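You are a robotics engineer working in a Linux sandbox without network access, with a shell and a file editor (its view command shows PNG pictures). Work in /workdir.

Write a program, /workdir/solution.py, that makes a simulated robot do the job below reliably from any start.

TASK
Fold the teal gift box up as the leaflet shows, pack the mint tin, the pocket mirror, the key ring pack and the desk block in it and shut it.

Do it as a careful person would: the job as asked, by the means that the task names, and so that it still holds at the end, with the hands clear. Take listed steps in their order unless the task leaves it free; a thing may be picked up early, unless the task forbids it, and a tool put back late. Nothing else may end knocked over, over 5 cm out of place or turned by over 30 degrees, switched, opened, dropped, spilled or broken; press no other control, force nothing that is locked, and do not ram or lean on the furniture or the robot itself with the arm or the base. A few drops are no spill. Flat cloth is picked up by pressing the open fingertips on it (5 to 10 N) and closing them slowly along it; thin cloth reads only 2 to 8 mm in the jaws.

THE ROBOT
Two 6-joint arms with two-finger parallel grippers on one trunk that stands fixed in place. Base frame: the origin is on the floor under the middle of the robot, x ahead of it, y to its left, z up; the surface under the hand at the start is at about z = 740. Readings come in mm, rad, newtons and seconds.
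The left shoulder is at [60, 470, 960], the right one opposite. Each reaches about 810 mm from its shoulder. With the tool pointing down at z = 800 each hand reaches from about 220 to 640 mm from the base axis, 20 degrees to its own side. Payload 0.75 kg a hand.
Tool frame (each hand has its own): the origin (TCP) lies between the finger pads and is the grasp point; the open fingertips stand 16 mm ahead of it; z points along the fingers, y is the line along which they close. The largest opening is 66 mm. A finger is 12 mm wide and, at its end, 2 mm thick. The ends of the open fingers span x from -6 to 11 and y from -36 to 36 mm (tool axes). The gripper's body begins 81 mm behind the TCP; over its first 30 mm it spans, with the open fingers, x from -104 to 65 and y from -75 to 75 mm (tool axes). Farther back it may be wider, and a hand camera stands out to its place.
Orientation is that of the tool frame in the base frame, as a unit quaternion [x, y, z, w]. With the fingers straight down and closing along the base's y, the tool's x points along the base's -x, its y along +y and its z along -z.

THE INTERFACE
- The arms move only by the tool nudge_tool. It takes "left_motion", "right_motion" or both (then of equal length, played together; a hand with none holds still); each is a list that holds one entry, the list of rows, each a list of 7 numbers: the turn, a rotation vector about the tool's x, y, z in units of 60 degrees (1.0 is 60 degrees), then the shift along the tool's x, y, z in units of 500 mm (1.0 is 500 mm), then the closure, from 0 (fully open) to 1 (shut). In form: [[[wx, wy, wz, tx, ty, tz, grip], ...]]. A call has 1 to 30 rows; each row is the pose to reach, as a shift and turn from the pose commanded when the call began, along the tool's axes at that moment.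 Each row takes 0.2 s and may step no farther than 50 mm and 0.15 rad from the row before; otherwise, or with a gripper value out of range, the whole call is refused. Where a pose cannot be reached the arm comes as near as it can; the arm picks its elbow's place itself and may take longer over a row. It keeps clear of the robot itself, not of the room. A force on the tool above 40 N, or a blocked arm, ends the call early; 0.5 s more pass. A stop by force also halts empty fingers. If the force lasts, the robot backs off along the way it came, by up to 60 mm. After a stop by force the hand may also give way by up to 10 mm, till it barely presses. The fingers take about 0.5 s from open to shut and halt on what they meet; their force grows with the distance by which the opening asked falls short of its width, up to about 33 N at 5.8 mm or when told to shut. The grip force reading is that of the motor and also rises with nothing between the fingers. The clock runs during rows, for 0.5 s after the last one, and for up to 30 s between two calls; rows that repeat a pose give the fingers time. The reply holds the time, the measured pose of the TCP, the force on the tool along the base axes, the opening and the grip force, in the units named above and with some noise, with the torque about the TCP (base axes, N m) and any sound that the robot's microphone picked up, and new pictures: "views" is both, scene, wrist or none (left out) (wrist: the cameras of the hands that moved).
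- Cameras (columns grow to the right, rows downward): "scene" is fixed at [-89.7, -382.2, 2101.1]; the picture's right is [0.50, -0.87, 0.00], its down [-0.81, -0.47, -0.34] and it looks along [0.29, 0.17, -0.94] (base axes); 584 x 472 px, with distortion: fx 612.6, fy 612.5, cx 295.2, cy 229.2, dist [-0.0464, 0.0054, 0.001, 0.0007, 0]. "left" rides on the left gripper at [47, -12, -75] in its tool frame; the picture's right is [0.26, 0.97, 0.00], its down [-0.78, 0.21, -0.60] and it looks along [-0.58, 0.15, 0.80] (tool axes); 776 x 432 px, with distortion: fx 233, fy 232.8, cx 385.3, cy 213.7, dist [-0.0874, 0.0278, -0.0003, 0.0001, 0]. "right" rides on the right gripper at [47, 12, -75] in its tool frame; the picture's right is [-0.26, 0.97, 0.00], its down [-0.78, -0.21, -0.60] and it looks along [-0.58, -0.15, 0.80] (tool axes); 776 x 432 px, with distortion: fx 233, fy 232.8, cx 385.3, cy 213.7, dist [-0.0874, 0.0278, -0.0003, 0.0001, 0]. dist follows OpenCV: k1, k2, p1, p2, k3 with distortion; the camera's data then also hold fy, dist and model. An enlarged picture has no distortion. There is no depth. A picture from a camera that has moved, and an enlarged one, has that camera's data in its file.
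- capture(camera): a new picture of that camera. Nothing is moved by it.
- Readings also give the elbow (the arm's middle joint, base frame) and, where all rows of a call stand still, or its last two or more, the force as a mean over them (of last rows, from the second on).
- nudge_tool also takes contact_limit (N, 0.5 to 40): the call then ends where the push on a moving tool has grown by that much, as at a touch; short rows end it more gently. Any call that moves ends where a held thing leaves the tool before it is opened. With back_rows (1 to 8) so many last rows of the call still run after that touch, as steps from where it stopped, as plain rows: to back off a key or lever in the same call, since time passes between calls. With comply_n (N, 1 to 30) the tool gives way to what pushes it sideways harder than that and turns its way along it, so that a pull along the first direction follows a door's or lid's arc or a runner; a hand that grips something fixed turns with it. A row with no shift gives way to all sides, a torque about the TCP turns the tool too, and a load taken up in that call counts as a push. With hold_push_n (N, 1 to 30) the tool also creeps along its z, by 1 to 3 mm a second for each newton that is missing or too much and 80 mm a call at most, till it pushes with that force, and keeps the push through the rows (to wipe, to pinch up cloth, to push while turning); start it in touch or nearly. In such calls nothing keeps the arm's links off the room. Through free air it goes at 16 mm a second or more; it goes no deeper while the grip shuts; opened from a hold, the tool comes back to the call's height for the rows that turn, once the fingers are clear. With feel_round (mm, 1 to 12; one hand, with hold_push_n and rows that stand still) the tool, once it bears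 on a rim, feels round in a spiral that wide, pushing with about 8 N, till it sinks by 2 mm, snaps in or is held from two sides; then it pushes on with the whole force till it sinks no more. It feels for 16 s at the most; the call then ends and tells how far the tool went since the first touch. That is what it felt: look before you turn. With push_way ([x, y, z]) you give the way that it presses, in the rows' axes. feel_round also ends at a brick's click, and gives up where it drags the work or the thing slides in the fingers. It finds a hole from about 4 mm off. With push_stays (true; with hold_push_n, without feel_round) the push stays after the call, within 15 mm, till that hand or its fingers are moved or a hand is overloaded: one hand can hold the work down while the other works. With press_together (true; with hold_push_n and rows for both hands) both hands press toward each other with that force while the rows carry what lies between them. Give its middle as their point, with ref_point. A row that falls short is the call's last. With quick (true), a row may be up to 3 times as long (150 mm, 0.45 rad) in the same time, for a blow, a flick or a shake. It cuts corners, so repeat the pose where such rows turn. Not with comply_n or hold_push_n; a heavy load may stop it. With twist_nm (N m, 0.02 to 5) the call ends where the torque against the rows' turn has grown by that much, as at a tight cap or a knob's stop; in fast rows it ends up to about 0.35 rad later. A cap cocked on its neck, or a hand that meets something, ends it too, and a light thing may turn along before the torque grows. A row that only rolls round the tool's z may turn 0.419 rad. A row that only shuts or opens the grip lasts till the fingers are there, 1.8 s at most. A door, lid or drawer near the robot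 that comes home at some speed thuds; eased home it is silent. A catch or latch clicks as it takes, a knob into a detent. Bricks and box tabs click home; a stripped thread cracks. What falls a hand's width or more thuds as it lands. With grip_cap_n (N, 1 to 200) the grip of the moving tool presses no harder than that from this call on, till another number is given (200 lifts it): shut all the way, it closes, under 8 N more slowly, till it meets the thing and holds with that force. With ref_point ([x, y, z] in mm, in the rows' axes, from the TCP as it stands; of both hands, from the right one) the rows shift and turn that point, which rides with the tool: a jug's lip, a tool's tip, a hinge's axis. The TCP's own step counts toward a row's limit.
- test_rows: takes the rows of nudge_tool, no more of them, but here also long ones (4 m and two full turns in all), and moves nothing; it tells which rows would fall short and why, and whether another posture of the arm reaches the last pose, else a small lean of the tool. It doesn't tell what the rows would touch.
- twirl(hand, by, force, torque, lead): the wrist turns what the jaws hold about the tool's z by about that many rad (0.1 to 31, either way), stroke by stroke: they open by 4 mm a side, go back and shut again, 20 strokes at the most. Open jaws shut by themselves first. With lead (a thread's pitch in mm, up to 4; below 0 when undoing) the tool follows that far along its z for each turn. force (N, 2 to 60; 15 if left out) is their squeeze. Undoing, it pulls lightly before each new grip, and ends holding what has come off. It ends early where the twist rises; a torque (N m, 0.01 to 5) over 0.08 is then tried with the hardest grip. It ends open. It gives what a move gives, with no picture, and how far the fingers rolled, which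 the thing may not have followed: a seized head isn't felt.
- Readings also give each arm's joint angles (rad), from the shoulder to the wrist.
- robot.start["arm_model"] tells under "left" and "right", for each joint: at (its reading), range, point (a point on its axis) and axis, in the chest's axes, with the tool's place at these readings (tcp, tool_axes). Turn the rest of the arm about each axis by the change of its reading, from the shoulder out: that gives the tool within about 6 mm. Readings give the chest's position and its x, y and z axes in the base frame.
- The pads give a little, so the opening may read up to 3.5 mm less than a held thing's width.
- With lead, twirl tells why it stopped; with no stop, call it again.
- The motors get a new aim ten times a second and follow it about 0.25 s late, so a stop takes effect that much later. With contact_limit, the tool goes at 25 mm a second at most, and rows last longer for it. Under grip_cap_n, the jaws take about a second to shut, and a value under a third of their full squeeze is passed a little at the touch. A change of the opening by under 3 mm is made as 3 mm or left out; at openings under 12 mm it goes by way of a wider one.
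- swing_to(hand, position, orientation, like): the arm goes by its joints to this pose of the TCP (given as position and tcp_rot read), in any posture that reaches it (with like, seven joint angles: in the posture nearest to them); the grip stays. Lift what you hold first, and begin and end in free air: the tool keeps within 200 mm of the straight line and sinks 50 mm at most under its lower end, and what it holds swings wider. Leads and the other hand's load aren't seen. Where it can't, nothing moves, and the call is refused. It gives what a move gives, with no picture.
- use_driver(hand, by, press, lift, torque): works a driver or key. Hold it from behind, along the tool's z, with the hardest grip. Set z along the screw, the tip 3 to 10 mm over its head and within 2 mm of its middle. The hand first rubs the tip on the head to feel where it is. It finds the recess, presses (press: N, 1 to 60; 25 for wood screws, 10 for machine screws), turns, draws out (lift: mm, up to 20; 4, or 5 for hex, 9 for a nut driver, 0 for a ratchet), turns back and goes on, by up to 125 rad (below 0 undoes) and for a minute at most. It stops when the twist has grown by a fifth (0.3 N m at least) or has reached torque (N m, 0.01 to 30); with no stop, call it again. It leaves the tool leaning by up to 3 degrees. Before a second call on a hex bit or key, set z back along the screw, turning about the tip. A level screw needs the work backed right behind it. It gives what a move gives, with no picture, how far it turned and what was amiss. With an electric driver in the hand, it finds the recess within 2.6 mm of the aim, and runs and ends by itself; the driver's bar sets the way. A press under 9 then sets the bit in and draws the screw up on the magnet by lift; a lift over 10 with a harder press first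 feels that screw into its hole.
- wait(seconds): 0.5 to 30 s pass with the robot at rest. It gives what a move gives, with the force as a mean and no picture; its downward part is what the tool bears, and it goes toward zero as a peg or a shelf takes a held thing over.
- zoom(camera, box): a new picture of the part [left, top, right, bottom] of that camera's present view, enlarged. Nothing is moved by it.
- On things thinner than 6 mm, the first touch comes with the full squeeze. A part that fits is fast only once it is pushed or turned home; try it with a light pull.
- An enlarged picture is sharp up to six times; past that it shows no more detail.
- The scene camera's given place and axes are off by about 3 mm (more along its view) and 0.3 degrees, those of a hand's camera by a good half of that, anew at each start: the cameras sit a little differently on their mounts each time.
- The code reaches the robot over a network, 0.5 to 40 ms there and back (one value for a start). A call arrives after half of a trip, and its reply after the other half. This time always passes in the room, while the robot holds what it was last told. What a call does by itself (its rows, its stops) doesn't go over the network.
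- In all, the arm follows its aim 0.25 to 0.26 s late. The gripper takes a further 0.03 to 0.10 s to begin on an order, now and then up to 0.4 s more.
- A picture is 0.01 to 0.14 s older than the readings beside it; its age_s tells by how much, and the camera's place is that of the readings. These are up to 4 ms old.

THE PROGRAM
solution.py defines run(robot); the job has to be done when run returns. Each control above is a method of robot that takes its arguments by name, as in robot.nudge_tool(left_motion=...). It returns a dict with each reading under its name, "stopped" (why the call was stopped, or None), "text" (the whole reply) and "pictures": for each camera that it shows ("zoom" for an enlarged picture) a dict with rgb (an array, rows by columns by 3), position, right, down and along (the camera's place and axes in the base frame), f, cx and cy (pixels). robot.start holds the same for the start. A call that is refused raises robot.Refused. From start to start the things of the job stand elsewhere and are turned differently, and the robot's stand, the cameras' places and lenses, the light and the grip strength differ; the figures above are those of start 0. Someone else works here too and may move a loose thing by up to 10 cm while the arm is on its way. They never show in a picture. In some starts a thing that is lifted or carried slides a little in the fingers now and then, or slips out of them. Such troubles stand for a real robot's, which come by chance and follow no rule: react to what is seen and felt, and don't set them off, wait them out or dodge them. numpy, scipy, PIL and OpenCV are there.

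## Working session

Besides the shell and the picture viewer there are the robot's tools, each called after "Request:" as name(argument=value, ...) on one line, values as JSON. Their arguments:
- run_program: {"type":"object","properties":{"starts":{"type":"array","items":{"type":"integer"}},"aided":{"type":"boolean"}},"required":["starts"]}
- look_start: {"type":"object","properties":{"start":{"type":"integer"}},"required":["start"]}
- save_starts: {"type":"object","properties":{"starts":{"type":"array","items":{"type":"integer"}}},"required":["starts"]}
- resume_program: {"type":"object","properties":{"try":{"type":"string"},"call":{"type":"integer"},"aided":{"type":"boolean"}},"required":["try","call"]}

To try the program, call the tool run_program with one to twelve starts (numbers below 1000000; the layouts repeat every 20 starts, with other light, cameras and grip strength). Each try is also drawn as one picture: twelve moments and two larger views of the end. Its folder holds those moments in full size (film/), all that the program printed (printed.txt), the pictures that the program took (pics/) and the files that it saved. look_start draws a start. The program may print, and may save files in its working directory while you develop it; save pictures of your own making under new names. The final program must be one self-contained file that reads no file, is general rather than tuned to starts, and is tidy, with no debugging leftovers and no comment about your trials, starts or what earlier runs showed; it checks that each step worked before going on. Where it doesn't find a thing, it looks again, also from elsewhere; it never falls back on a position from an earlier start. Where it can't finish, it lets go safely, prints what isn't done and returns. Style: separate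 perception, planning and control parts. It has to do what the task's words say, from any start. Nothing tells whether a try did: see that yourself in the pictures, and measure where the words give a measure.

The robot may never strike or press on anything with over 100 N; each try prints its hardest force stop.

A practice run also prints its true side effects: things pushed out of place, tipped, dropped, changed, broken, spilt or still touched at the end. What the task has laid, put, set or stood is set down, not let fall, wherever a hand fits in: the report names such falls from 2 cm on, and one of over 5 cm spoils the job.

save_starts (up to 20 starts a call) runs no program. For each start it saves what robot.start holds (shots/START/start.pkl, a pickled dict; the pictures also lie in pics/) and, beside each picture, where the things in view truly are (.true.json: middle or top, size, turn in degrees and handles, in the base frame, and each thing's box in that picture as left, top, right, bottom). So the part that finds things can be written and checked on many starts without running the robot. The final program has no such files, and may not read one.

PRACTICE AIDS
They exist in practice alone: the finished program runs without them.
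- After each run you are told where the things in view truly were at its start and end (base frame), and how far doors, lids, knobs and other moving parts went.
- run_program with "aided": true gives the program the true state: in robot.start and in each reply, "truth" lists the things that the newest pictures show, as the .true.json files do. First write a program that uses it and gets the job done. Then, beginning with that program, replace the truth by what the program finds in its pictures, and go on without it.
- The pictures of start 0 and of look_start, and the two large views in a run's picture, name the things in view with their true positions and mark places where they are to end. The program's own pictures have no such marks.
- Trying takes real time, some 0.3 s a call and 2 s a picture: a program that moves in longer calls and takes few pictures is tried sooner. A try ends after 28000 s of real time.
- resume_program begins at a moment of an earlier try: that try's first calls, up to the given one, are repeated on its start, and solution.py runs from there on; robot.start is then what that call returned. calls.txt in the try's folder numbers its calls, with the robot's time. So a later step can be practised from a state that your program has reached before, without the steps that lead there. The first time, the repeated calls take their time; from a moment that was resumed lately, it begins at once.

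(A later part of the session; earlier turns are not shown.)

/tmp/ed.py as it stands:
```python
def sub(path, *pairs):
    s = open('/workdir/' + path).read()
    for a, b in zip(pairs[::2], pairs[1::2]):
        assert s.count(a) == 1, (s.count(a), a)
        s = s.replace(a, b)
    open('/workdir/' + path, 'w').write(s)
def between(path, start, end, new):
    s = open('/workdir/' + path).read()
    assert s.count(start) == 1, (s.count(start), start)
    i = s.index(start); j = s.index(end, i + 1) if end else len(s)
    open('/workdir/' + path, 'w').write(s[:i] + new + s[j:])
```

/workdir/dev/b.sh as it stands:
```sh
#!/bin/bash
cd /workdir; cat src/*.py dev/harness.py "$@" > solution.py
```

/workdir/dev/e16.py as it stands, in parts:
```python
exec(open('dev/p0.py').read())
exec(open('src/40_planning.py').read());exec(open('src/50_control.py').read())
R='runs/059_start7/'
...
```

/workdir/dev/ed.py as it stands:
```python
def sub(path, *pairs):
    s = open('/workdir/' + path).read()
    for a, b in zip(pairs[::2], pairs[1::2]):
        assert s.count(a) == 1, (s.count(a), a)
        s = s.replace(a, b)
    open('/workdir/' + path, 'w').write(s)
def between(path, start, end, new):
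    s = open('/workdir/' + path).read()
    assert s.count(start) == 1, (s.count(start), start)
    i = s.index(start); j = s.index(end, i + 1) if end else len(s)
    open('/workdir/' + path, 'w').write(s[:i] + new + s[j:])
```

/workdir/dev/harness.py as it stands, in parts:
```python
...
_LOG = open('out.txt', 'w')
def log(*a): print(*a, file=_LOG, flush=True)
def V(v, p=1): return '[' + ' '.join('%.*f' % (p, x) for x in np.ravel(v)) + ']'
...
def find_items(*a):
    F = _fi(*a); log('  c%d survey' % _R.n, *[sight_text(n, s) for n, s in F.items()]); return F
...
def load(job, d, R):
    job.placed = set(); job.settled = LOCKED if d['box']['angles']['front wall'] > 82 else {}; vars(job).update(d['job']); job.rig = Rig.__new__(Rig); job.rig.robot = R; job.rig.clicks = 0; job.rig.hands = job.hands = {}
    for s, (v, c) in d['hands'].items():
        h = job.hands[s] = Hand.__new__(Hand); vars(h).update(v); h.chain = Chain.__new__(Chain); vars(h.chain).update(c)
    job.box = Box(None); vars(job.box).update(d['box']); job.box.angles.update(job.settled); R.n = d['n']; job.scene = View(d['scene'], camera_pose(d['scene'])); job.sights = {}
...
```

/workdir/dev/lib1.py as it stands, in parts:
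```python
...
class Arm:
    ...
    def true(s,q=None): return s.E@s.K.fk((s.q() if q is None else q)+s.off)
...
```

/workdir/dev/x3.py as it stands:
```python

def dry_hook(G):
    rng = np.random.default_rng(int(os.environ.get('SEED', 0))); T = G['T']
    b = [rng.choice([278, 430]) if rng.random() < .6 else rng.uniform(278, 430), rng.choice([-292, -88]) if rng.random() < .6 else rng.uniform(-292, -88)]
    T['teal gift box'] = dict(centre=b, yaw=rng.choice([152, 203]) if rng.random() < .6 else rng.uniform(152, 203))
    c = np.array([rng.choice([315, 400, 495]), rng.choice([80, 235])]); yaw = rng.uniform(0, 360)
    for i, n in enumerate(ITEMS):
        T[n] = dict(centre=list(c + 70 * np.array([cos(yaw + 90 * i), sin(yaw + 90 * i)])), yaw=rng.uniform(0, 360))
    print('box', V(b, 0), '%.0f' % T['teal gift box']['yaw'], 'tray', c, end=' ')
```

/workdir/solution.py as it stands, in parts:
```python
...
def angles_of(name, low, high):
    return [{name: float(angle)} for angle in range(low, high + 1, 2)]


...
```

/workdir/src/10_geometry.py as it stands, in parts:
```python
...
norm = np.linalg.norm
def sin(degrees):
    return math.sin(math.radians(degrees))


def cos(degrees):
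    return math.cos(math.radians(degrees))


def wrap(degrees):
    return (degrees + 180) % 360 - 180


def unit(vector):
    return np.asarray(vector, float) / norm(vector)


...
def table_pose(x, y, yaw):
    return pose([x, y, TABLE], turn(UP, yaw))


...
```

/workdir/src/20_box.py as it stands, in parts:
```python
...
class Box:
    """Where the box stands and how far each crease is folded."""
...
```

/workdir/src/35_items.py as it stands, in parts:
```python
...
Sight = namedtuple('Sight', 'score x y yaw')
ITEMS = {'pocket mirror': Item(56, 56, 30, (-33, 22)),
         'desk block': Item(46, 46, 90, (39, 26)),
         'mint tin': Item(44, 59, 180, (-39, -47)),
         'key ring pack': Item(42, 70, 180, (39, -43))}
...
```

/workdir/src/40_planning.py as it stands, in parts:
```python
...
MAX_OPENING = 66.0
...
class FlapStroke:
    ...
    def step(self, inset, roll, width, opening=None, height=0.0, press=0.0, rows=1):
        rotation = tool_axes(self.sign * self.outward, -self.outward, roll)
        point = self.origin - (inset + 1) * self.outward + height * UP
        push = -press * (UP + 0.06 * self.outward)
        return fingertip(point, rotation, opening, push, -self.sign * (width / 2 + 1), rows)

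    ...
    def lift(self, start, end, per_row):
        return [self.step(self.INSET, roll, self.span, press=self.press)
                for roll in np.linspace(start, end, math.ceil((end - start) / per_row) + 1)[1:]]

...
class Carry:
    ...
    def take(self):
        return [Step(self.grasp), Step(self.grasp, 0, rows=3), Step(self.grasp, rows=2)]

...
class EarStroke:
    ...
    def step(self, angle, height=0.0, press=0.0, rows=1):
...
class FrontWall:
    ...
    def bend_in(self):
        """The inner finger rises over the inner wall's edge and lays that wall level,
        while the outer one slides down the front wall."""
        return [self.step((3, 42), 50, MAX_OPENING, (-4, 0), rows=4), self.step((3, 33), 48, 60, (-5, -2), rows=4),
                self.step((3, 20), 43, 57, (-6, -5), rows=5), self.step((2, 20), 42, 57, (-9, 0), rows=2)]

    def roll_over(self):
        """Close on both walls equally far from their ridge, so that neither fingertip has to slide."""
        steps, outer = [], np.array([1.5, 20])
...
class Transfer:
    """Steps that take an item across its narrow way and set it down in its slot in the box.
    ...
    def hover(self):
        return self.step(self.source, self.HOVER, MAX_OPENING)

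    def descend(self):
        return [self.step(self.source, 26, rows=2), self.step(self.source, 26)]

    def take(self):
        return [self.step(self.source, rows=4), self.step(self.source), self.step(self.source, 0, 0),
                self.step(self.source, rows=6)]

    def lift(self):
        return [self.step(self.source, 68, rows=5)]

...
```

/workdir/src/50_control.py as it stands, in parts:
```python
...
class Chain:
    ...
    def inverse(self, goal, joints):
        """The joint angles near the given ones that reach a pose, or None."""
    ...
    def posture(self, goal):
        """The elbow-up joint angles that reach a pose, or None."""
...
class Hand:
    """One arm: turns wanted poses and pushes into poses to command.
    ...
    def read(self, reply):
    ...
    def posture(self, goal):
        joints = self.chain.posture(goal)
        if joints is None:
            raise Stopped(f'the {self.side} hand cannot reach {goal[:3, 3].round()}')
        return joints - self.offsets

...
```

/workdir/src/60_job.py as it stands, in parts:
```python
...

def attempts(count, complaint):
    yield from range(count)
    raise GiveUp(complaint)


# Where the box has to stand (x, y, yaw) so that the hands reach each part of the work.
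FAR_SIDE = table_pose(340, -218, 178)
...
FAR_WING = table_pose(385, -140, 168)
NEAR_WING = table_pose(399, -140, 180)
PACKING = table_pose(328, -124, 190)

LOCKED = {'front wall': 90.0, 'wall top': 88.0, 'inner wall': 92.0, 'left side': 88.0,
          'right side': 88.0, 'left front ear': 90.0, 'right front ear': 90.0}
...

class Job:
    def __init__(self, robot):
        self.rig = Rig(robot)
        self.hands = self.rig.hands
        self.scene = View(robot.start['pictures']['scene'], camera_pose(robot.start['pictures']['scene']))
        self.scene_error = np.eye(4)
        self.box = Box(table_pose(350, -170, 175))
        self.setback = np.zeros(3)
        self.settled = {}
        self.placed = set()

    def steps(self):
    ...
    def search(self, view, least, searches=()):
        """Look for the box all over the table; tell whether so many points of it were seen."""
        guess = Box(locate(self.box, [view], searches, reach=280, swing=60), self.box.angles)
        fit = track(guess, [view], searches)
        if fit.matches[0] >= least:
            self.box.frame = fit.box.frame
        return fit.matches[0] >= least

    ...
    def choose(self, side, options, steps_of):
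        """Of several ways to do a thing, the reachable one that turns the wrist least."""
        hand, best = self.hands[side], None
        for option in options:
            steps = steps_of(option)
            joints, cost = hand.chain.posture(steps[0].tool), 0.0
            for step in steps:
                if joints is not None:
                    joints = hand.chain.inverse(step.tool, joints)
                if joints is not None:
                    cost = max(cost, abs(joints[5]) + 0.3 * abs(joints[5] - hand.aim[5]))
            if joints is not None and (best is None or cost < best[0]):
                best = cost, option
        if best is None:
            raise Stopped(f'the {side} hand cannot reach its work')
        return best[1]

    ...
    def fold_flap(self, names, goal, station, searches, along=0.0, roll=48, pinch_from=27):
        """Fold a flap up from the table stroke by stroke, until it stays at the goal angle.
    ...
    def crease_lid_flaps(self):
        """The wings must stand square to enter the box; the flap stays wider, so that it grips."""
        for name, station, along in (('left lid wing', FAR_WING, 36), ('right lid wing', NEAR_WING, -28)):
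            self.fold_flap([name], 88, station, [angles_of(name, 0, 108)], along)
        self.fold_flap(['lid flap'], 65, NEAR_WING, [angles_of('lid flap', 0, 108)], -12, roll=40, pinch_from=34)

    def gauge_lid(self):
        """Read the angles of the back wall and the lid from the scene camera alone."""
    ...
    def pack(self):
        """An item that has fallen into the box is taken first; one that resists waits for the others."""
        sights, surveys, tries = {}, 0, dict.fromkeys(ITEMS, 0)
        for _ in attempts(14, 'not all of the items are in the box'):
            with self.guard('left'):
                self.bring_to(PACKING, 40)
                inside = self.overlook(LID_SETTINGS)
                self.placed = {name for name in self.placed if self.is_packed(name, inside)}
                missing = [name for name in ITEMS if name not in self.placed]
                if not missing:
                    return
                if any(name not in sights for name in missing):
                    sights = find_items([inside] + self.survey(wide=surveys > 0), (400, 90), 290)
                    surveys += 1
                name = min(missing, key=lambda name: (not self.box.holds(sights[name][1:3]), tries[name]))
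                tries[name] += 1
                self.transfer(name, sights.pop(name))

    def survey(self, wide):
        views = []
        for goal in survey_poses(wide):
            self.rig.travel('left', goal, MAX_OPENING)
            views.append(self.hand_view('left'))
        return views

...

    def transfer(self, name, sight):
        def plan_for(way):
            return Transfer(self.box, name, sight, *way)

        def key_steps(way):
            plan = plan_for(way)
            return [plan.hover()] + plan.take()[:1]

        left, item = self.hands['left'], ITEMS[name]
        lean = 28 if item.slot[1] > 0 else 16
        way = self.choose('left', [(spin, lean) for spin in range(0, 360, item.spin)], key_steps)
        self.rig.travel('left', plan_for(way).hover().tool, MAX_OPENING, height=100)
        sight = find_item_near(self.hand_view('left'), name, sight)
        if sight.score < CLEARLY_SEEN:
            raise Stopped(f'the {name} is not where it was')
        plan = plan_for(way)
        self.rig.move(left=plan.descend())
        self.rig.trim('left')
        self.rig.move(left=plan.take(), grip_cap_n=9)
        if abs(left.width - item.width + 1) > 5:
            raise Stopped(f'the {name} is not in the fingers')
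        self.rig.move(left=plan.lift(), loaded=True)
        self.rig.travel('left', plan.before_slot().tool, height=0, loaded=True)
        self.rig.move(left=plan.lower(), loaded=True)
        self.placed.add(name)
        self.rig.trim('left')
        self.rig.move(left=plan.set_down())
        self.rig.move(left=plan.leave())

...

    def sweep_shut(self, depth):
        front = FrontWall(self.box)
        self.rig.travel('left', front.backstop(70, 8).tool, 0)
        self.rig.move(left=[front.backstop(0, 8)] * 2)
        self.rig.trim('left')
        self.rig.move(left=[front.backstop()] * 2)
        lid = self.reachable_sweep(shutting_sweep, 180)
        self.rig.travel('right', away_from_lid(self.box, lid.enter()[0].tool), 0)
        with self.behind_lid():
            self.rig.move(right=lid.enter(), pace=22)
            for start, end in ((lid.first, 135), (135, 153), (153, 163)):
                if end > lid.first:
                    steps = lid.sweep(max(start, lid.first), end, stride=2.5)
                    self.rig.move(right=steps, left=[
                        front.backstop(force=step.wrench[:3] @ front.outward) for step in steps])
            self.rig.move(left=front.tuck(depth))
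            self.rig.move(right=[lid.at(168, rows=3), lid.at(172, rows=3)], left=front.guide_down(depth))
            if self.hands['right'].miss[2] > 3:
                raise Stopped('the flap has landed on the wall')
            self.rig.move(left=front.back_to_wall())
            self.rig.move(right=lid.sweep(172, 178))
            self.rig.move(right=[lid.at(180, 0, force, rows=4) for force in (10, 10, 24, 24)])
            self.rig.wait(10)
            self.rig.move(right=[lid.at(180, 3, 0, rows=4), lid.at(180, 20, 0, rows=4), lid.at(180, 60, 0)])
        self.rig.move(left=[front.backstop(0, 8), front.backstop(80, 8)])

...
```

```bash
cd /workdir && cat > dev/e30.py <<'E'
import pickle,sys,numpy as np
g={};exec(''.join(open(f).read() for f in sorted(__import__('glob').glob('/workdir/src/*.py'))),g);globals().update(g)
start=pickle.load(open('/workdir/shots/3/start.pkl','rb'));h=Hand('left',start);box=Box(PACKING)
def ok(name,x,y,yaw,lean):
    for spin in range(0,360,ITEMS[name].spin):
        p=Transfer(box,name,Sight(1,x,y,yaw),spin,lean);j=h.chain.posture(p.hover().tool)
        for s in [p.hover(),p.take()[0],p.lift()[0]]:
            if j is not None: j=h.chain.inverse(s.tool,j)
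        if j is not None: return True
    return False
for name,leans in (('mint tin',[16]),('mint tin',[16,6,28]),('desk block',[28])):
    print(name,leans,'(unreachable yaws of 6)  x=',*range(230,631,40))
    for y in range(-60,361,60):
        print('%4d'%y,*['%3s'%(sum(not any(ok(name,x,y,yaw,l) for l in leans) for yaw in range(0,ITEMS[name].spin,ITEMS[name].spin//6)) or '.') for x in range(230,631,40)])
E
time python3 dev/e30.py
```

```text
mint tin [16] (unreachable yaws of 6)  x= 230 270 310 350 390 430 470 510 550 590 630
 -60   .   .   .   1   2   4   6   6   6   6   6
   0   .   .   .   .   .   .   2   4   6   6   6
  60   .   .   .   .   .   .   .   1   3   6   6
 120   .   .   .   .   .   .   .   .   1   3   6
 180   .   .   .   .   .   .   .   .   .   1   3
 240   .   .   .   .   .   .   .   .   .   .   1
 300   .   .   .   .   .   .   .   .   .   .   .
 360   .   .   .   .   .   .   .   .   .   .   .
mint tin [16, 6, 28] (unreachable yaws of 6)  x= 230 270 310 350 390 430 470 510 550 590 630
 -60   .   .   .   1   1   3   4   6   6   6   6
   0   .   .   .   .   .   .   2   2   4   6   6
  60   .   .   .   .   .   .   .   1   2   4   6
 120   .   .   .   .   .   .   .   .   1   2   3
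 180   .   .   .   .   .   .   .   .   .   1   2
 240   .   .   .   .   .   .   .   .   .   .   1
 300   .   .   .   .   .   .   .   .   .   .   .
 360   .   .   .   .   .   .   .   .   .   .   .
desk block [28] (unreachable yaws of 6)  x= 230 270 310 350 390 430 470 510 550 590 630
 -60   .   .   .   .   .   .   2   6   6   6   6
   0   .   .   .   .   .   .   .   .   3   6   6
  60   .   .   .   .   .   .   .   .   .   2   6
 120   .   .   .   .   .   .   .   .   .   .   1
 180   .   .   .   .   .   .   .   .   .   .   .
 240   .   .   .   .   .   .   .   .   .   .   .
 300   .   .   .   .   .   .   .   .   .   .   .
 360   .   .   .   .   .   .   .   .   .   .   .
real	0m26.310s
user	0m26.440s
sys	0m0.056s
```

```bash
cd /workdir && cat >> dev/e30.py <<'E'
E
python3 - <<'E'
import pickle,sys,numpy as np,glob
np.set_printoptions(precision=2,suppress=True)
g={};exec(''.join(open(f).read() for f in sorted(glob.glob('/workdir/src/*.py'))),g);globals().update(g)
start=pickle.load(open('/workdir/shots/3/start.pkl','rb'));h=Hand('left',start);box=Box(PACKING);print(h.chain.limits.T)
for seed in (2,29):
    rng = np.random.default_rng(seed)
    b = [rng.choice([278, 430]) if rng.random() < .6 else rng.uniform(278, 430), rng.choice([-292, -88]) if rng.random() < .6 else rng.uniform(-292, -88)]
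    rng.choice([152, 203]) if rng.random() < .6 else rng.uniform(152, 203)
    c = np.array([rng.choice([315, 400, 495]), rng.choice([80, 235])]); yaw = rng.uniform(0, 360)
    for i,n in enumerate(ITEMS):
        x,y=c + 70 * np.array([cos(yaw + 90 * i), sin(yaw + 90 * i)]);yw=rng.uniform(0,360)
        if x<300 and y>270:
            print(n,x,y,yw)
            for spin in range(0,360,max(ITEMS[n].spin,60)):
                p=Transfer(box,n,Sight(1,x,y,yw),spin,28 if ITEMS[n].slot[1]>0 else 16);j=h.chain.posture(p.hover().tool);o=[j]
                for s in [p.descend()[0],p.take()[0]]:
                    if j is not None: j=h.chain.inverse(s.tool,j)
                    o.append(j)
                print(spin,*o)
E
```

```text
[[-3.05 -1.82  0.03 -3.05 -1.83 -3.05]
 [ 3.05  1.22  3.11  3.05  2.2   3.05]]
desk block 291.22767818824883 300.83978064725414 236.67588535521332
0 None None None
90 [ 0.3   0.15  2.29  0.59  0.94 -2.27] [ 0.3   0.31  2.31  0.68  0.79 -2.41] [ 0.3   0.4   2.31  0.74  0.73 -2.49]
180 [ 0.66 -0.13  2.67 -0.3   0.12  0.36] [ 0.66  0.12  2.7   0.21 -0.17 -0.14] [ 0.66  0.26  2.7   0.12 -0.31 -0.05]
270 [ 0.96  0.18  2.25 -0.55  0.98  2.32] [ 0.96  0.33  2.27 -0.63  0.83  2.44] [ 0.96  0.42  2.27 -0.68  0.77  2.52]
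pocket mirror 260.00659331878927 278.3096435172926 136.88229667556865
0 [ 1.1   0.15  2.3  -0.57  0.96  2.31] [ 1.1   0.31  2.32 -0.66  0.81  2.45] [ 1.1   0.4   2.32 -0.71  0.74  2.53]
60 [ 0.9   0.32  2.02 -0.18  1.26  2.86] [ 0.9   0.45  2.04 -0.19  1.12  2.89] [ 0.9   0.52  2.04 -0.2   1.05  2.9 ]
120 [ 0.63  0.31  2.03  0.19  1.26 -2.85] [ 0.63  0.45  2.05  0.2   1.11 -2.88] [ 0.63  0.52  2.04  0.21  1.04 -2.89]
180 [ 0.42  0.14  2.31  0.58  0.95 -2.3 ] [ 0.42  0.3   2.33  0.67  0.8  -2.44] [ 0.42  0.39  2.33  0.73  0.73 -2.53]
240 [ 0.52 -0.11  2.64  0.96  0.4  -1.62] [ 0.52  0.13  2.67  1.67  0.33 -2.37] [ 0.52  0.27  2.67  2.02  0.36 -2.74]
300 [ 1.02 -0.1   2.64 -0.96  0.42  1.65] [ 1.02  0.14  2.67 -1.63  0.34  2.36] [ 1.02  0.27  2.66 -1.97  0.37  2.72]
```

```bash
cd /workdir && python3 - <<'E'
exec(open('dev/ed.py').read())
sub('src/60_job.py',
'''the reachable one that turns the wrist least."""''','''the reachable one that turns the wrist least and keeps it bent."""''',
"""                    cost = max(cost, abs(joints[5]) + 0.3 * abs(joints[5] - hand.aim[5]))
""","""                    straightness = max(0.65 - joints[4], 0)
                    cost = max(cost, abs(joints[5]) + 0.3 * abs(joints[5] - hand.aim[5]) + 12 * straightness)
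""")
E
dev/b.sh dev/x3.py; for s in 2 29 $(seq 31 70); do SEED=$s python3 dev/dry.py 3 2>&1 | grep -E '^box|Error|GiveUp' | grep -v "\['\\\\n', 'DONE" | tr '\n' ' ' | cut -c1-300; done; echo done
# near-wing reach margin
for x in 376 385; do dev/b.sh; sed -i "s/^NEAR_WING = table_pose(399/NEAR_WING = table_pose($x/" solution.py; python3 dev/dry.py 3 | cut -c1-250; done
```

```text
box [430 -88] 203 tray [495  80] 3 sim 1068 ['\n', "  STOP c359 ['pack', 'w', 'transfer'] the left hand cannot reach its work\n", "  STOP c368 ['pack', 'w', 'transfer'] the left hand cannot reach its work\n", "  STOP c377 ['pack', 'w', 'transfer'] the left hand cannot reach its work\n"] GiveUp: not 
box [379 -88] 203 tray [495  80] 3 sim 1064 ['\n', "  STOP c359 ['pack', 'w', 'transfer'] the left hand cannot reach its work\n", "  STOP c368 ['pack', 'w', 'transfer'] the left hand cannot reach its work\n", "  STOP c377 ['pack', 'w', 'transfer'] the left hand cannot reach its work\n"] GiveUp: not 
box [430 -88] 203 tray [495  80] 3 sim 1068 ['\n', "  STOP c348 ['pack', 'w', 'transfer'] the left hand cannot reach its work\n", "  STOP c357 ['pack', 'w', 'transfer'] the left hand cannot reach its work\n", "  STOP c366 ['pack', 'w', 'transfer'] the left hand cannot reach its work\n"] GiveUp: not 
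done
3 sim 954 ['\n', 'DONE\n']
3 sim 955 ['\n', 'DONE\n']
```

```bash
cd /workdir && cat > dev/e31.py <<'E'
import pickle,sys,json,glob,numpy as np
g={};exec(''.join(open(f).read() for f in sorted(glob.glob('/workdir/src/*.py'))),g);globals().update(g)
start=pickle.load(open('/workdir/shots/3/start.pkl','rb'));h=Hand('left',start);box=Box(PACKING)
def ok(name,x,y,yaw,leans):
    for lean in leans:
      for spin in range(0,360,ITEMS[name].spin):
        p=Transfer(box,name,Sight(1,x,y,yaw),spin,lean);j=h.chain.posture(p.hover().tool)
        if j is not None and h.chain.inverse(p.take()[0].tool,j) is not None: return True
    return False
def margin(name,x,y,yaw,leans):
    u=unit([x-60,y-470]);d=0
    while d<150 and ok(name,x+d*u[0],y+d*u[1],yaw,leans): d+=10
    return d
if __name__=='__main__':
  for s in range(20):
    T={}
    for f in glob.glob(f'shots/{s}/pics/*.true.json'): T.update({t['name']:t for t in json.load(open(f))['things']})
    print(s,T['order tray']['centre'][:2],T['order tray']['yaw'],T['order tray']['size'][:2] if not s else '',[margin(n,*T[n]['centre'][:2],T[n]['yaw'],[28 if ITEMS[n].slot[1]>0 else 16]) for n in ITEMS if n in T])
E
python3 dev/e31.py
python3 - <<'E'
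import glob,pickle,numpy as np
for d in sorted(glob.glob('/workdir/runs/06[478]_start*')+glob.glob('/workdir/runs/070_start*')):
    if 'not in the fingers' not in open(d+'/out.txt').read(): continue
    last={}
    for f in sorted(glob.glob(d+'/item_*.pkl')):
        for n,t in pickle.load(open(f,'rb'))['truth'].items():
            c=np.array(t['centre'])
            if n in last and 15<np.linalg.norm(c-last[n][0]) and c[1]>20: print(d[14:],n,last[n][0],c,'moved %.0f'%np.linalg.norm(c-last[n][0]),'turned',t['yaw']-last[n][1])
            last[n]=c,t['yaw']
E
```

```text
0 [388.0, 152.0] 51.0 [170.0, 220.0] [150, 150, 150, 150]
1 [350.0, 120.0] -90.0  [150, 150, 150, 150]
2 [434.0, 244.0] -33.0  [150, 150, 150, 150]
3 [390.0, 212.0] -103.0  [150, 150, 150, 150]
4 [350.0, 220.0] -90.0  [150, 150, 150, 150]
5 [350.0, 170.0] -90.0  [150, 150, 150, 150]
6 [438.0, 153.0] -63.0  [150, 150, 150, 150]
7 [384.0, 165.0] 136.0  [150, 150, 120, 110]
8 [393.0, 162.0] -143.0  [150, 150, 150, 150]
9 [350.0, 120.0] -90.0  [150, 150, 150, 150]
10 [480.0, 217.0] -13.0  [150, 150, 150, 150]
11 [443.0, 123.0] -80.0  [120, 150, 150, 130]
12 [367.0, 120.0] 95.0  [150, 150, 110, 150]
13 [450.0, 220.0] -90.0  [150, 150, 150, 150]
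14 [400.0, 270.0] -90.0  [150, 150, 150, 150]
15 [349.0, 87.0] -89.0  [150, 150, 150, 150]
16 [326.0, 209.0] -173.0  [150, 150, 150, 150]
17 [420.0, 87.0] -108.0  [110, 150, 150, 100]
18 [400.0, 149.0] -14.0  [150, 150, 150, 150]
19 [350.0, 170.0] -90.0  [150, 150, 150, 150]
064_start13 pocket mirror [502. 180. 752.] [465. 199. 752.] moved 42 turned 1.0
067_start12 pocket mirror [312. 155. 752.] [346. 142. 752.] moved 36 turned 2.0
067_start14 desk block [349. 230. 752.] [432. 260. 752.] moved 88 turned 0.0
067_start16 mint tin [354. 264. 752.] [276. 246. 752.] moved 80 turned 10.0
067_start9 pocket mirror [402.  80. 752.] [381. 119. 752.] moved 44 turned 19.0
068_start21 key ring pack [400. 163. 752.] [305. 136. 752.] moved 99 turned -1.0
068_start34 mint tin [351. 309. 752.] [374. 221. 752.] moved 91 turned 0.0
068_start35 mint tin [297. 125. 752.] [307.  62. 752.] moved 64 turned 1.0
070_start27 desk block [391. 231. 752.] [358. 177. 752.] moved 63 turned -1.0
070_start43 pocket mirror [431. 161. 752.] [401. 183. 752.] moved 37 turned -6.0
```

```bash
cd /workdir && python3 - <<'E'
exec(open('dev/ed.py').read())
sub('src/60_job.py',
"""# Where the box has to stand""","""# The middles of the wide areas in which the blank and the items are sought.
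BLANK_AREA = table_pose(350, -170, 175)
ITEM_AREA, ITEM_AREA_REACH = (400, 90), 290

# Where the box has to stand""",
"self.box = Box(table_pose(350, -170, 175))","self.box = Box(BLANK_AREA)",
"""                    sights = find_items([inside] + self.survey(wide=surveys > 0), (400, 90), 290)
""","""                    views = [inside] + self.survey(wide=surveys > 0)
                    sights = find_items(views, ITEM_AREA, ITEM_AREA_REACH)
""",
"""LOCKED = {'front wall'""","""# Settings of the creases: known ones, and lists of those among which the pictures decide.
LOCKED = {'front wall'""",
"""def attempts(count, complaint):
""","""def attempts(count, complaint):
    \"\"\"Count the attempts at a step, and give up when none of them has succeeded.\"\"\"
""",
"""class Job:
    def __init__""","""class Job:
    \"\"\"The steps of the job. Each looks, acts and looks again until its result is seen.\"\"\"

    def __init__""",
"""    def sweep_shut(self, depth):
""","""    def sweep_shut(self, depth):
        \"\"\"The right hand swings the lid over; the left one backs the box and tucks the flap in.\"\"\"
""",
"""    def transfer(self, name, sight):
""","""    def transfer(self, name, sight):
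        \"\"\"Look at an item from close by, take it and set it down in its slot.\"\"\"
""")
E
cat src/*.py > /tmp/final.py; python3 -m pyflakes /tmp/final.py 2>&1 | head; python3 - <<'E'
import ast,re,collections
s=open('/tmp/final.py').read();t=ast.parse(s)
words=collections.Counter(re.findall(r'[A-Za-z_]\w*',s))
names=set()
for n in ast.walk(t):
    if isinstance(n,(ast.FunctionDef,ast.ClassDef)): names.add(n.name)
    if isinstance(n,ast.Name) and isinstance(n.ctx,ast.Store): names.add(n.id)
    if isinstance(n,ast.Attribute) and isinstance(n.ctx,ast.Store): names.add(n.attr)
print('single use:',[n for n in names if words[n]<2])
# unused args / locals
for f in ast.walk(t):
    if isinstance(f,ast.FunctionDef):
        loads={n.id for n in ast.walk(f) if isinstance(n,ast.Name) and isinstance(n.ctx,ast.Load)}
        st={n.id for n in ast.walk(f) if isinstance(n,ast.Name) and isinstance(n.ctx,ast.Store)}|{a.arg for a in f.args.args}
        u=st-loads-{'self','_'}
        if u: print(f.name,u)
la={n.attr for n in ast.walk(t) if isinstance(n,ast.Attribute) and isinstance(n.ctx,ast.Load)}
print('attrs never read',{n.attr for n in ast.walk(t) if isinstance(n,ast.Attribute) and isinstance(n.ctx,ast.Store)}-la)
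print('methods never read',[m.name for c in t.body if isinstance(c,ast.ClassDef) for m in c.body if isinstance(m,ast.FunctionDef) and m.name not in la and m.name!='__init__'])
print('long',[(i+1,len(l)) for i,l in enumerate(s.splitlines()) if len(l)>112], len(s.splitlines()))
print([l.strip() for l in s.splitlines() if re.search(r'truth|open\(|pickle|trial|debug|earlier run',l)])
E
dev/b.sh; python3 dev/dry.py 3; python3 dev/dry.py 11; python3 dev/dry.py runs/070_start41/ck_raise_back.pkl
```

```text
python3.13: No module named pyflakes
single use: ['wrap', 'run']
locate {'score'}
attrs never read set()
methods never read []
long [(1030, 115), (1660, 113), (2042, 113)] 2259
[]
3 sim 955 ['\n', 'DONE\n']
11 sim 954 ['\n', 'DONE\n']
runs/070_start41/ck_raise_back.pkl sim 160 ['resumed /workdir/runs/070_start41/ck_raise_back.pkl\n', 'DONE\n']
```

```bash
cd /workdir && python3 - <<'E'
exec(open('dev/ed.py').read())
sub('src/10_geometry.py',"""def wrap(degrees):
    return (degrees + 180) % 360 - 180


""","")
sub('dev/harness.py',"def log(*a):","def wrap(degrees): return (degrees + 180) % 360 - 180\ndef log(*a):")
sub('src/40_planning.py',"""        return [self.step((3, 42), 50, MAX_OPENING, (-4, 0), rows=4), self.step((3, 33), 48, 60, (-5, -2), rows=4),
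                self.step((3, 20), 43, 57, (-6, -5), rows=5), self.step((2, 20), 42, 57, (-9, 0), rows=2)]
""","""        return [self.step((3, 42), 50, MAX_OPENING, (-4, 0), rows=4),
                self.step((3, 33), 48, 60, (-5, -2), rows=4),
                self.step((3, 20), 43, 57, (-6, -5), rows=5),
                self.step((2, 20), 42, 57, (-9, 0), rows=2)]
""")
sub('src/60_job.py',"""                    straightness = max(0.65 - joints[4], 0)
                    cost = max(cost, abs(joints[5]) + 0.3 * abs(joints[5] - hand.aim[5]) + 12 * straightness)
""","""                    roll = abs(joints[5]) + 0.3 * abs(joints[5] - hand.aim[5])
                    cost = max(cost, roll + 12 * max(0.65 - joints[4], 0))
""","""        self.fold_flap(['lid flap'], 65, NEAR_WING, [angles_of('lid flap', 0, 108)], -12, roll=40, pinch_from=34)
""","""        self.fold_flap(['lid flap'], 65, NEAR_WING, [angles_of('lid flap', 0, 108)],
                       along=-12, roll=40, pinch_from=34)
""")
E
dev/b.sh; python3 dev/dry.py 7 && cat src/*.py > solution.py && awk 'length>112{print FILENAME": "FNR}' src/*.py; python3 -c "import solution; print('ok')"; rm -rf __pycache__; cp -r src dev/keep/src_071
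```

```text
7 sim 957 ['\n', 'DONE\n']
src/60_job.py: 96
ok
```

Request:
run_program(starts=[100,101,102,103,104,105,106,107,108,109,110,111])

```text
start 100: the program ran to its end; ended at 1530 s after 748 calls; force stops 2, the hardest at 41 N; side effects: none; picture: runs/071_start100/film.png
truly, at the start (base frame, mm): teal gift box middle [296.0, -215.0, 741.0], turned -175.0 degrees; mint tin middle [404.0, 89.0, 752.0], turned 54.0 degrees; teal gift box inside top [296.0, -217.0, 743.0], turned -175.0 degrees; pocket mirror middle [372.0, 216.0, 752.0], turned 71.0 degrees; key ring pack middle [323.0, 151.0, 752.0], turned 48.0 degrees; desk block middle [453.0, 151.0, 752.0], turned 47.0 degrees; order tray middle [388.0, 152.0, 744.0], turned 51.0 degrees; teal gift box left side middle [417.0, -204.0, 741.0], turned to 0.0 degrees (shut 90.0, open 0.0); teal gift box inner wall middle [280.0, -33.0, 741.0], turned to 0.0 degrees (shut 90.0, open 0.0); teal gift box left front ear middle [406.0, -77.0, 741.0], turned to -0.0 degrees (shut 90.0, open 0.0); teal gift box front wall middle [285.0, -89.0, 741.0], turned to -0.0 degrees (shut 90.0, open 0.0); white printed t-shirt middle [436.0, 415.0, 764.0], its own corners (two of the hem, then the upper outer ends) [[429.0, 445.0, 741.0], [417.0, 423.0, 741.0], [460.0, 366.0, 741.0], [356.0, 431.0, 747.0]], the middle of its top edge [497.0, 416.0, 750.0], 23% lying open; teal gift box wall top middle [283.0, -60.0, 741.0], turned to -0.0 degrees (shut 90.0, open 0.0); teal gift box left back ear middle [428.0, -330.0, 741.0], turned to 0.0 degrees (shut 90.0, open 0.0); teal gift box back wall middle [307.0, -341.0, 741.0], turned to -0.0 degrees (shut 90.0, open 0.0); teal gift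 box right side middle [175.0, -226.0, 741.0], turned to 0.0 degrees (shut 90.0, open 0.0)
truly, at the end (base frame, mm): teal gift box middle [322.0, -129.0, 741.0], turned -170.0 degrees; teal gift box inside top [322.0, -131.0, 743.0], turned -170.0 degrees; teal gift box back wall middle [339.0, -230.0, 767.0], turned to 87.6 degrees (shut 90.0, open 0.0); white printed t-shirt middle [436.0, 415.0, 764.0], its own corners (two of the hem, then the upper outer ends) [[429.0, 445.0, 741.0], [417.0, 423.0, 741.0], [460.0, 366.0, 741.0], [356.0, 431.0, 747.0]], the middle of its top edge [497.0, 416.0, 750.0], 23% lying open; teal gift box lid middle [323.0, -136.0, 788.0], turned to 94.3 degrees (shut 90.0, open 0.0); teal gift box right lid wing middle [233.0, -149.0, 768.0], turned to 93.5 degrees (shut 90.0, open 0.0); teal gift box right side middle [226.0, -145.0, 767.0], turned to 89.7 degrees (shut 90.0, open 0.0); order tray middle [392.0, 148.0, 744.0], turned 51.0 degrees; teal gift box left lid wing middle [411.0, -118.0, 768.0], turned to 94.8 degrees (shut 90.0, open 0.0); teal gift box left side middle [417.0, -113.0, 767.0], turned to 89.6 degrees (shut 90.0, open 0.0); teal gift box wall top middle [305.0, -32.0, 791.0], turned to 92.0 degrees (shut 90.0, open 0.0); teal gift box right front ear middle [239.0, -43.0, 767.0], turned to 89.6 degrees (shut 90.0, open 0.0); teal gift box lid flap middle [306.0, -40.0, 764.0], turned to 85.4 degrees (shut 90.0, open 0.0); teal gift box inner wall middle [306.0, -36.0, 767.0], turned to 87.1 degrees (shut 90.0, open 0.0); teal gift box front wall middle [305.0, -29.0, 767.0], turned to 89.4 degrees (shut 90.0, open 0.0); gift box leaflet middle [687.0, -216.0, 873.0], turned -83.0 degrees
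truly, parts that move: teal gift box left side turns from 90 (shut) to 0 (open) degrees: 0 at the start, 0 to 146.8 on the way, 89.6 at the end; teal gift box inner wall turns from 90 (shut) to 0 (open) degrees: 0 at the start, 0 to 122 on the way, 87.1 at the end; teal gift box left front ear turns from 90 (shut) to 0 (open) degrees: -0 at the start, -27.9 to 135.9 on the way, 89.6 at the end; teal gift box front wall turns from 90 (shut) to 0 (open) degrees: -0 at the start, -0.1 to 90.6 on the way, 89.4 at the end; teal gift box wall top turns from 90 (shut) to 0 (open) degrees: -0 at the start, -0.2 to 95 on the way, 92 at the end; teal gift box left back ear turns from 90 (shut) to 0 (open) degrees: 0 at the start, -27.9 to 161.6 on the way, 89.7 at the end; teal gift box back wall turns from 90 (shut) to 0 (open) degrees: -0 at the start, -0.7 to 90.6 on the way, 87.6 at the end; teal gift box right side turns from 90 (shut) to 0 (open) degrees: 0 at the start, 0 to 149.2 on the way, 89.7 at the end
The box is folded, packed and shut.

start 101: the program ran to its end; ended at 1479 s after 708 calls; force stops 2, the hardest at 40 N; side effects: none; picture: runs/071_start101/film.png
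truly, at the start (base frame, mm): teal gift box middle [315.0, -196.0, 741.0], turned 167.0 degrees; mint tin middle [298.0, 160.0, 752.0], turned -87.0 degrees; teal gift box inside top [315.0, -198.0, 743.0], turned 167.0 degrees; pocket mirror middle [402.0, 80.0, 752.0], turned -70.0 degrees; key ring pack middle [400.0, 162.0, 752.0], turned -93.0 degrees; desk block middle [298.0, 80.0, 752.0], turned -94.0 degrees; order tray middle [350.0, 120.0, 744.0], turned -90.0 degrees; teal gift box left side middle [434.0, -224.0, 741.0], turned to 0.0 degrees (shut 90.0, open 0.0); gift box leaflet middle [620.0, -192.0, 873.0], turned -89.0 degrees; teal gift box left back ear middle [405.0, -346.0, 741.0], turned to 0.0 degrees (shut 90.0, open 0.0); teal gift box inner wall middle [356.0, -18.0, 741.0], turned to 0.0 degrees (shut 90.0, open 0.0); teal gift box back wall middle [287.0, -320.0, 741.0], turned to -0.0 degrees (shut 90.0, open 0.0); teal gift box left front ear middle [462.0, -99.0, 741.0], turned to -0.0 degrees (shut 90.0, open 0.0); white printed t-shirt middle [436.0, 415.0, 764.0], its own corners (two of the hem, then the upper outer ends) [[429.0, 445.0, 741.0], [417.0, 423.0, 741.0], [460.0, 366.0, 741.0], [356.0, 431.0, 747.0]], the middle of its top edge [497.0, 416.0, 750.0], 23% lying open; teal gift box wall top middle [350.0, -45.0, 741.0], turned to -0.0 degrees (shut 90.0, open 0.0); teal gift box front wall middle [344.0, -73.0, 741.0], turned to -0.0 degrees (shut 90.0, open 0.0)
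truly, at the end (base frame, mm): teal gift box middle [326.0, -124.0, 741.0], turned -171.0 degrees; teal gift box inside top [326.0, -126.0, 743.0], turned -171.0 degrees; teal gift box right back ear middle [274.0, -231.0, 767.0], turned to 91.2 degrees (shut 90.0, open 0.0); teal gift box back wall middle [342.0, -225.0, 767.0], turned to 87.8 degrees (shut 90.0, open 0.0); white printed t-shirt middle [436.0, 415.0, 764.0], its own corners (two of the hem, then the upper outer ends) [[429.0, 445.0, 741.0], [417.0, 423.0, 741.0], [460.0, 366.0, 741.0], [356.0, 431.0, 747.0]], the middle of its top edge [497.0, 416.0, 750.0], 23% lying open; teal gift box lid middle [327.0, -131.0, 788.0], turned to 94.2 degrees (shut 90.0, open 0.0); teal gift box right lid wing middle [237.0, -142.0, 768.0], turned to 93.9 degrees (shut 90.0, open 0.0); teal gift box right side middle [230.0, -139.0, 767.0], turned to 89.6 degrees (shut 90.0, open 0.0); order tray middle [350.0, 121.0, 744.0], turned -90.0 degrees; teal gift box left lid wing middle [416.0, -114.0, 768.0], turned to 95.0 degrees (shut 90.0, open 0.0); teal gift box left side middle [421.0, -109.0, 767.0], turned to 89.6 degrees (shut 90.0, open 0.0); teal gift box wall top middle [310.0, -27.0, 792.0], turned to 90.1 degrees (shut 90.0, open 0.0); teal gift box right front ear middle [244.0, -37.0, 767.0], turned to 89.6 degrees (shut 90.0, open 0.0); teal gift box lid flap middle [312.0, -35.0, 764.0], turned to 85.6 degrees (shut 90.0, open 0.0); teal gift box inner wall middle [311.0, -30.0, 767.0], turned to 89.0 degrees (shut 90.0, open 0.0); teal gift box front wall middle [310.0, -23.0, 767.0], turned to 89.4 degrees (shut 90.0, open 0.0)
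truly, parts that move: teal gift box left side turns from 90 (shut) to 0 (open) degrees: 0 at the start, 0 to 151 on the way, 89.6 at the end; teal gift box left back ear turns from 90 (shut) to 0 (open) degrees: 0 at the start, -43.3 to 159.5 on the way, 91.3 at the end; teal gift box inner wall turns from 90 (shut) to 0 (open) degrees: 0 at the start, 0 to 124 on the way, 89 at the end; teal gift box back wall turns from 90 (shut) to 0 (open) degrees: -0 at the start, -0.8 to 90.6 on the way, 87.8 at the end; teal gift box left front ear turns from 90 (shut) to 0 (open) degrees: -0 at the start, -43.1 to 137.2 on the way, 89.6 at the end; teal gift box wall top turns from 90 (shut) to 0 (open) degrees: -0 at the start, -0.2 to 94.6 on the way, 90.1 at the end; teal gift box front wall turns from 90 (shut) to 0 (open) degrees: -0 at the start, -0.1 to 90.6 on the way, 89.4 at the end; teal gift box left lid wing turns from 90 (shut) to 0 (open) degrees: 0 at the start, 0 to 159.3 on the way, 95 at the end
The box is folded, packed and shut.

start 102: the program ran to its end; ended at 1417 s after 809 calls; force stops 2, the hardest at 40 N; side effects: none; picture: runs/071_start102/film.png
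truly, at the start (base frame, mm): teal gift box middle [350.0, -127.0, 741.0], turned 167.0 degrees; mint tin middle [372.0, 222.0, 752.0], turned -30.0 degrees; teal gift box inside top [350.0, -129.0, 743.0], turned 167.0 degrees; pocket mirror middle [496.0, 267.0, 752.0], turned -13.0 degrees; key ring pack middle [425.0, 309.0, 752.0], turned -36.0 degrees; desk block middle [440.0, 179.0, 752.0], turned -37.0 degrees; order tray middle [434.0, 244.0, 744.0], turned -33.0 degrees; teal gift box front wall middle [378.0, -3.0, 741.0], turned to -0.0 degrees (shut 90.0, open 0.0); teal gift box wall top middle [385.0, 24.0, 741.0], turned to -0.0 degrees (shut 90.0, open 0.0); teal gift box inner wall middle [391.0, 51.0, 741.0], turned to 0.0 degrees (shut 90.0, open 0.0); teal gift box right front ear middle [260.0, 24.0, 741.0], turned to -0.0 degrees (shut 90.0, open 0.0); teal gift box right side middle [231.0, -100.0, 741.0], turned to 0.0 degrees (shut 90.0, open 0.0); teal gift box left front ear middle [497.0, -30.0, 741.0], turned to -0.0 degrees (shut 90.0, open 0.0); teal gift box left side middle [469.0, -154.0, 741.0], turned to 0.0 degrees (shut 90.0, open 0.0); white printed t-shirt middle [486.0, 516.0, 764.0], its own corners (two of the hem, then the upper outer ends) [[479.0, 545.0, 741.0], [467.0, 523.0, 741.0], [509.0, 466.0, 741.0], [406.0, 532.0, 747.0]], the middle of its top edge [547.0, 516.0, 750.0], 23% lying open; teal gift box back wall middle [322.0, -251.0, 741.0], turned to -0.0 degrees (shut 90.0, open 0.0)
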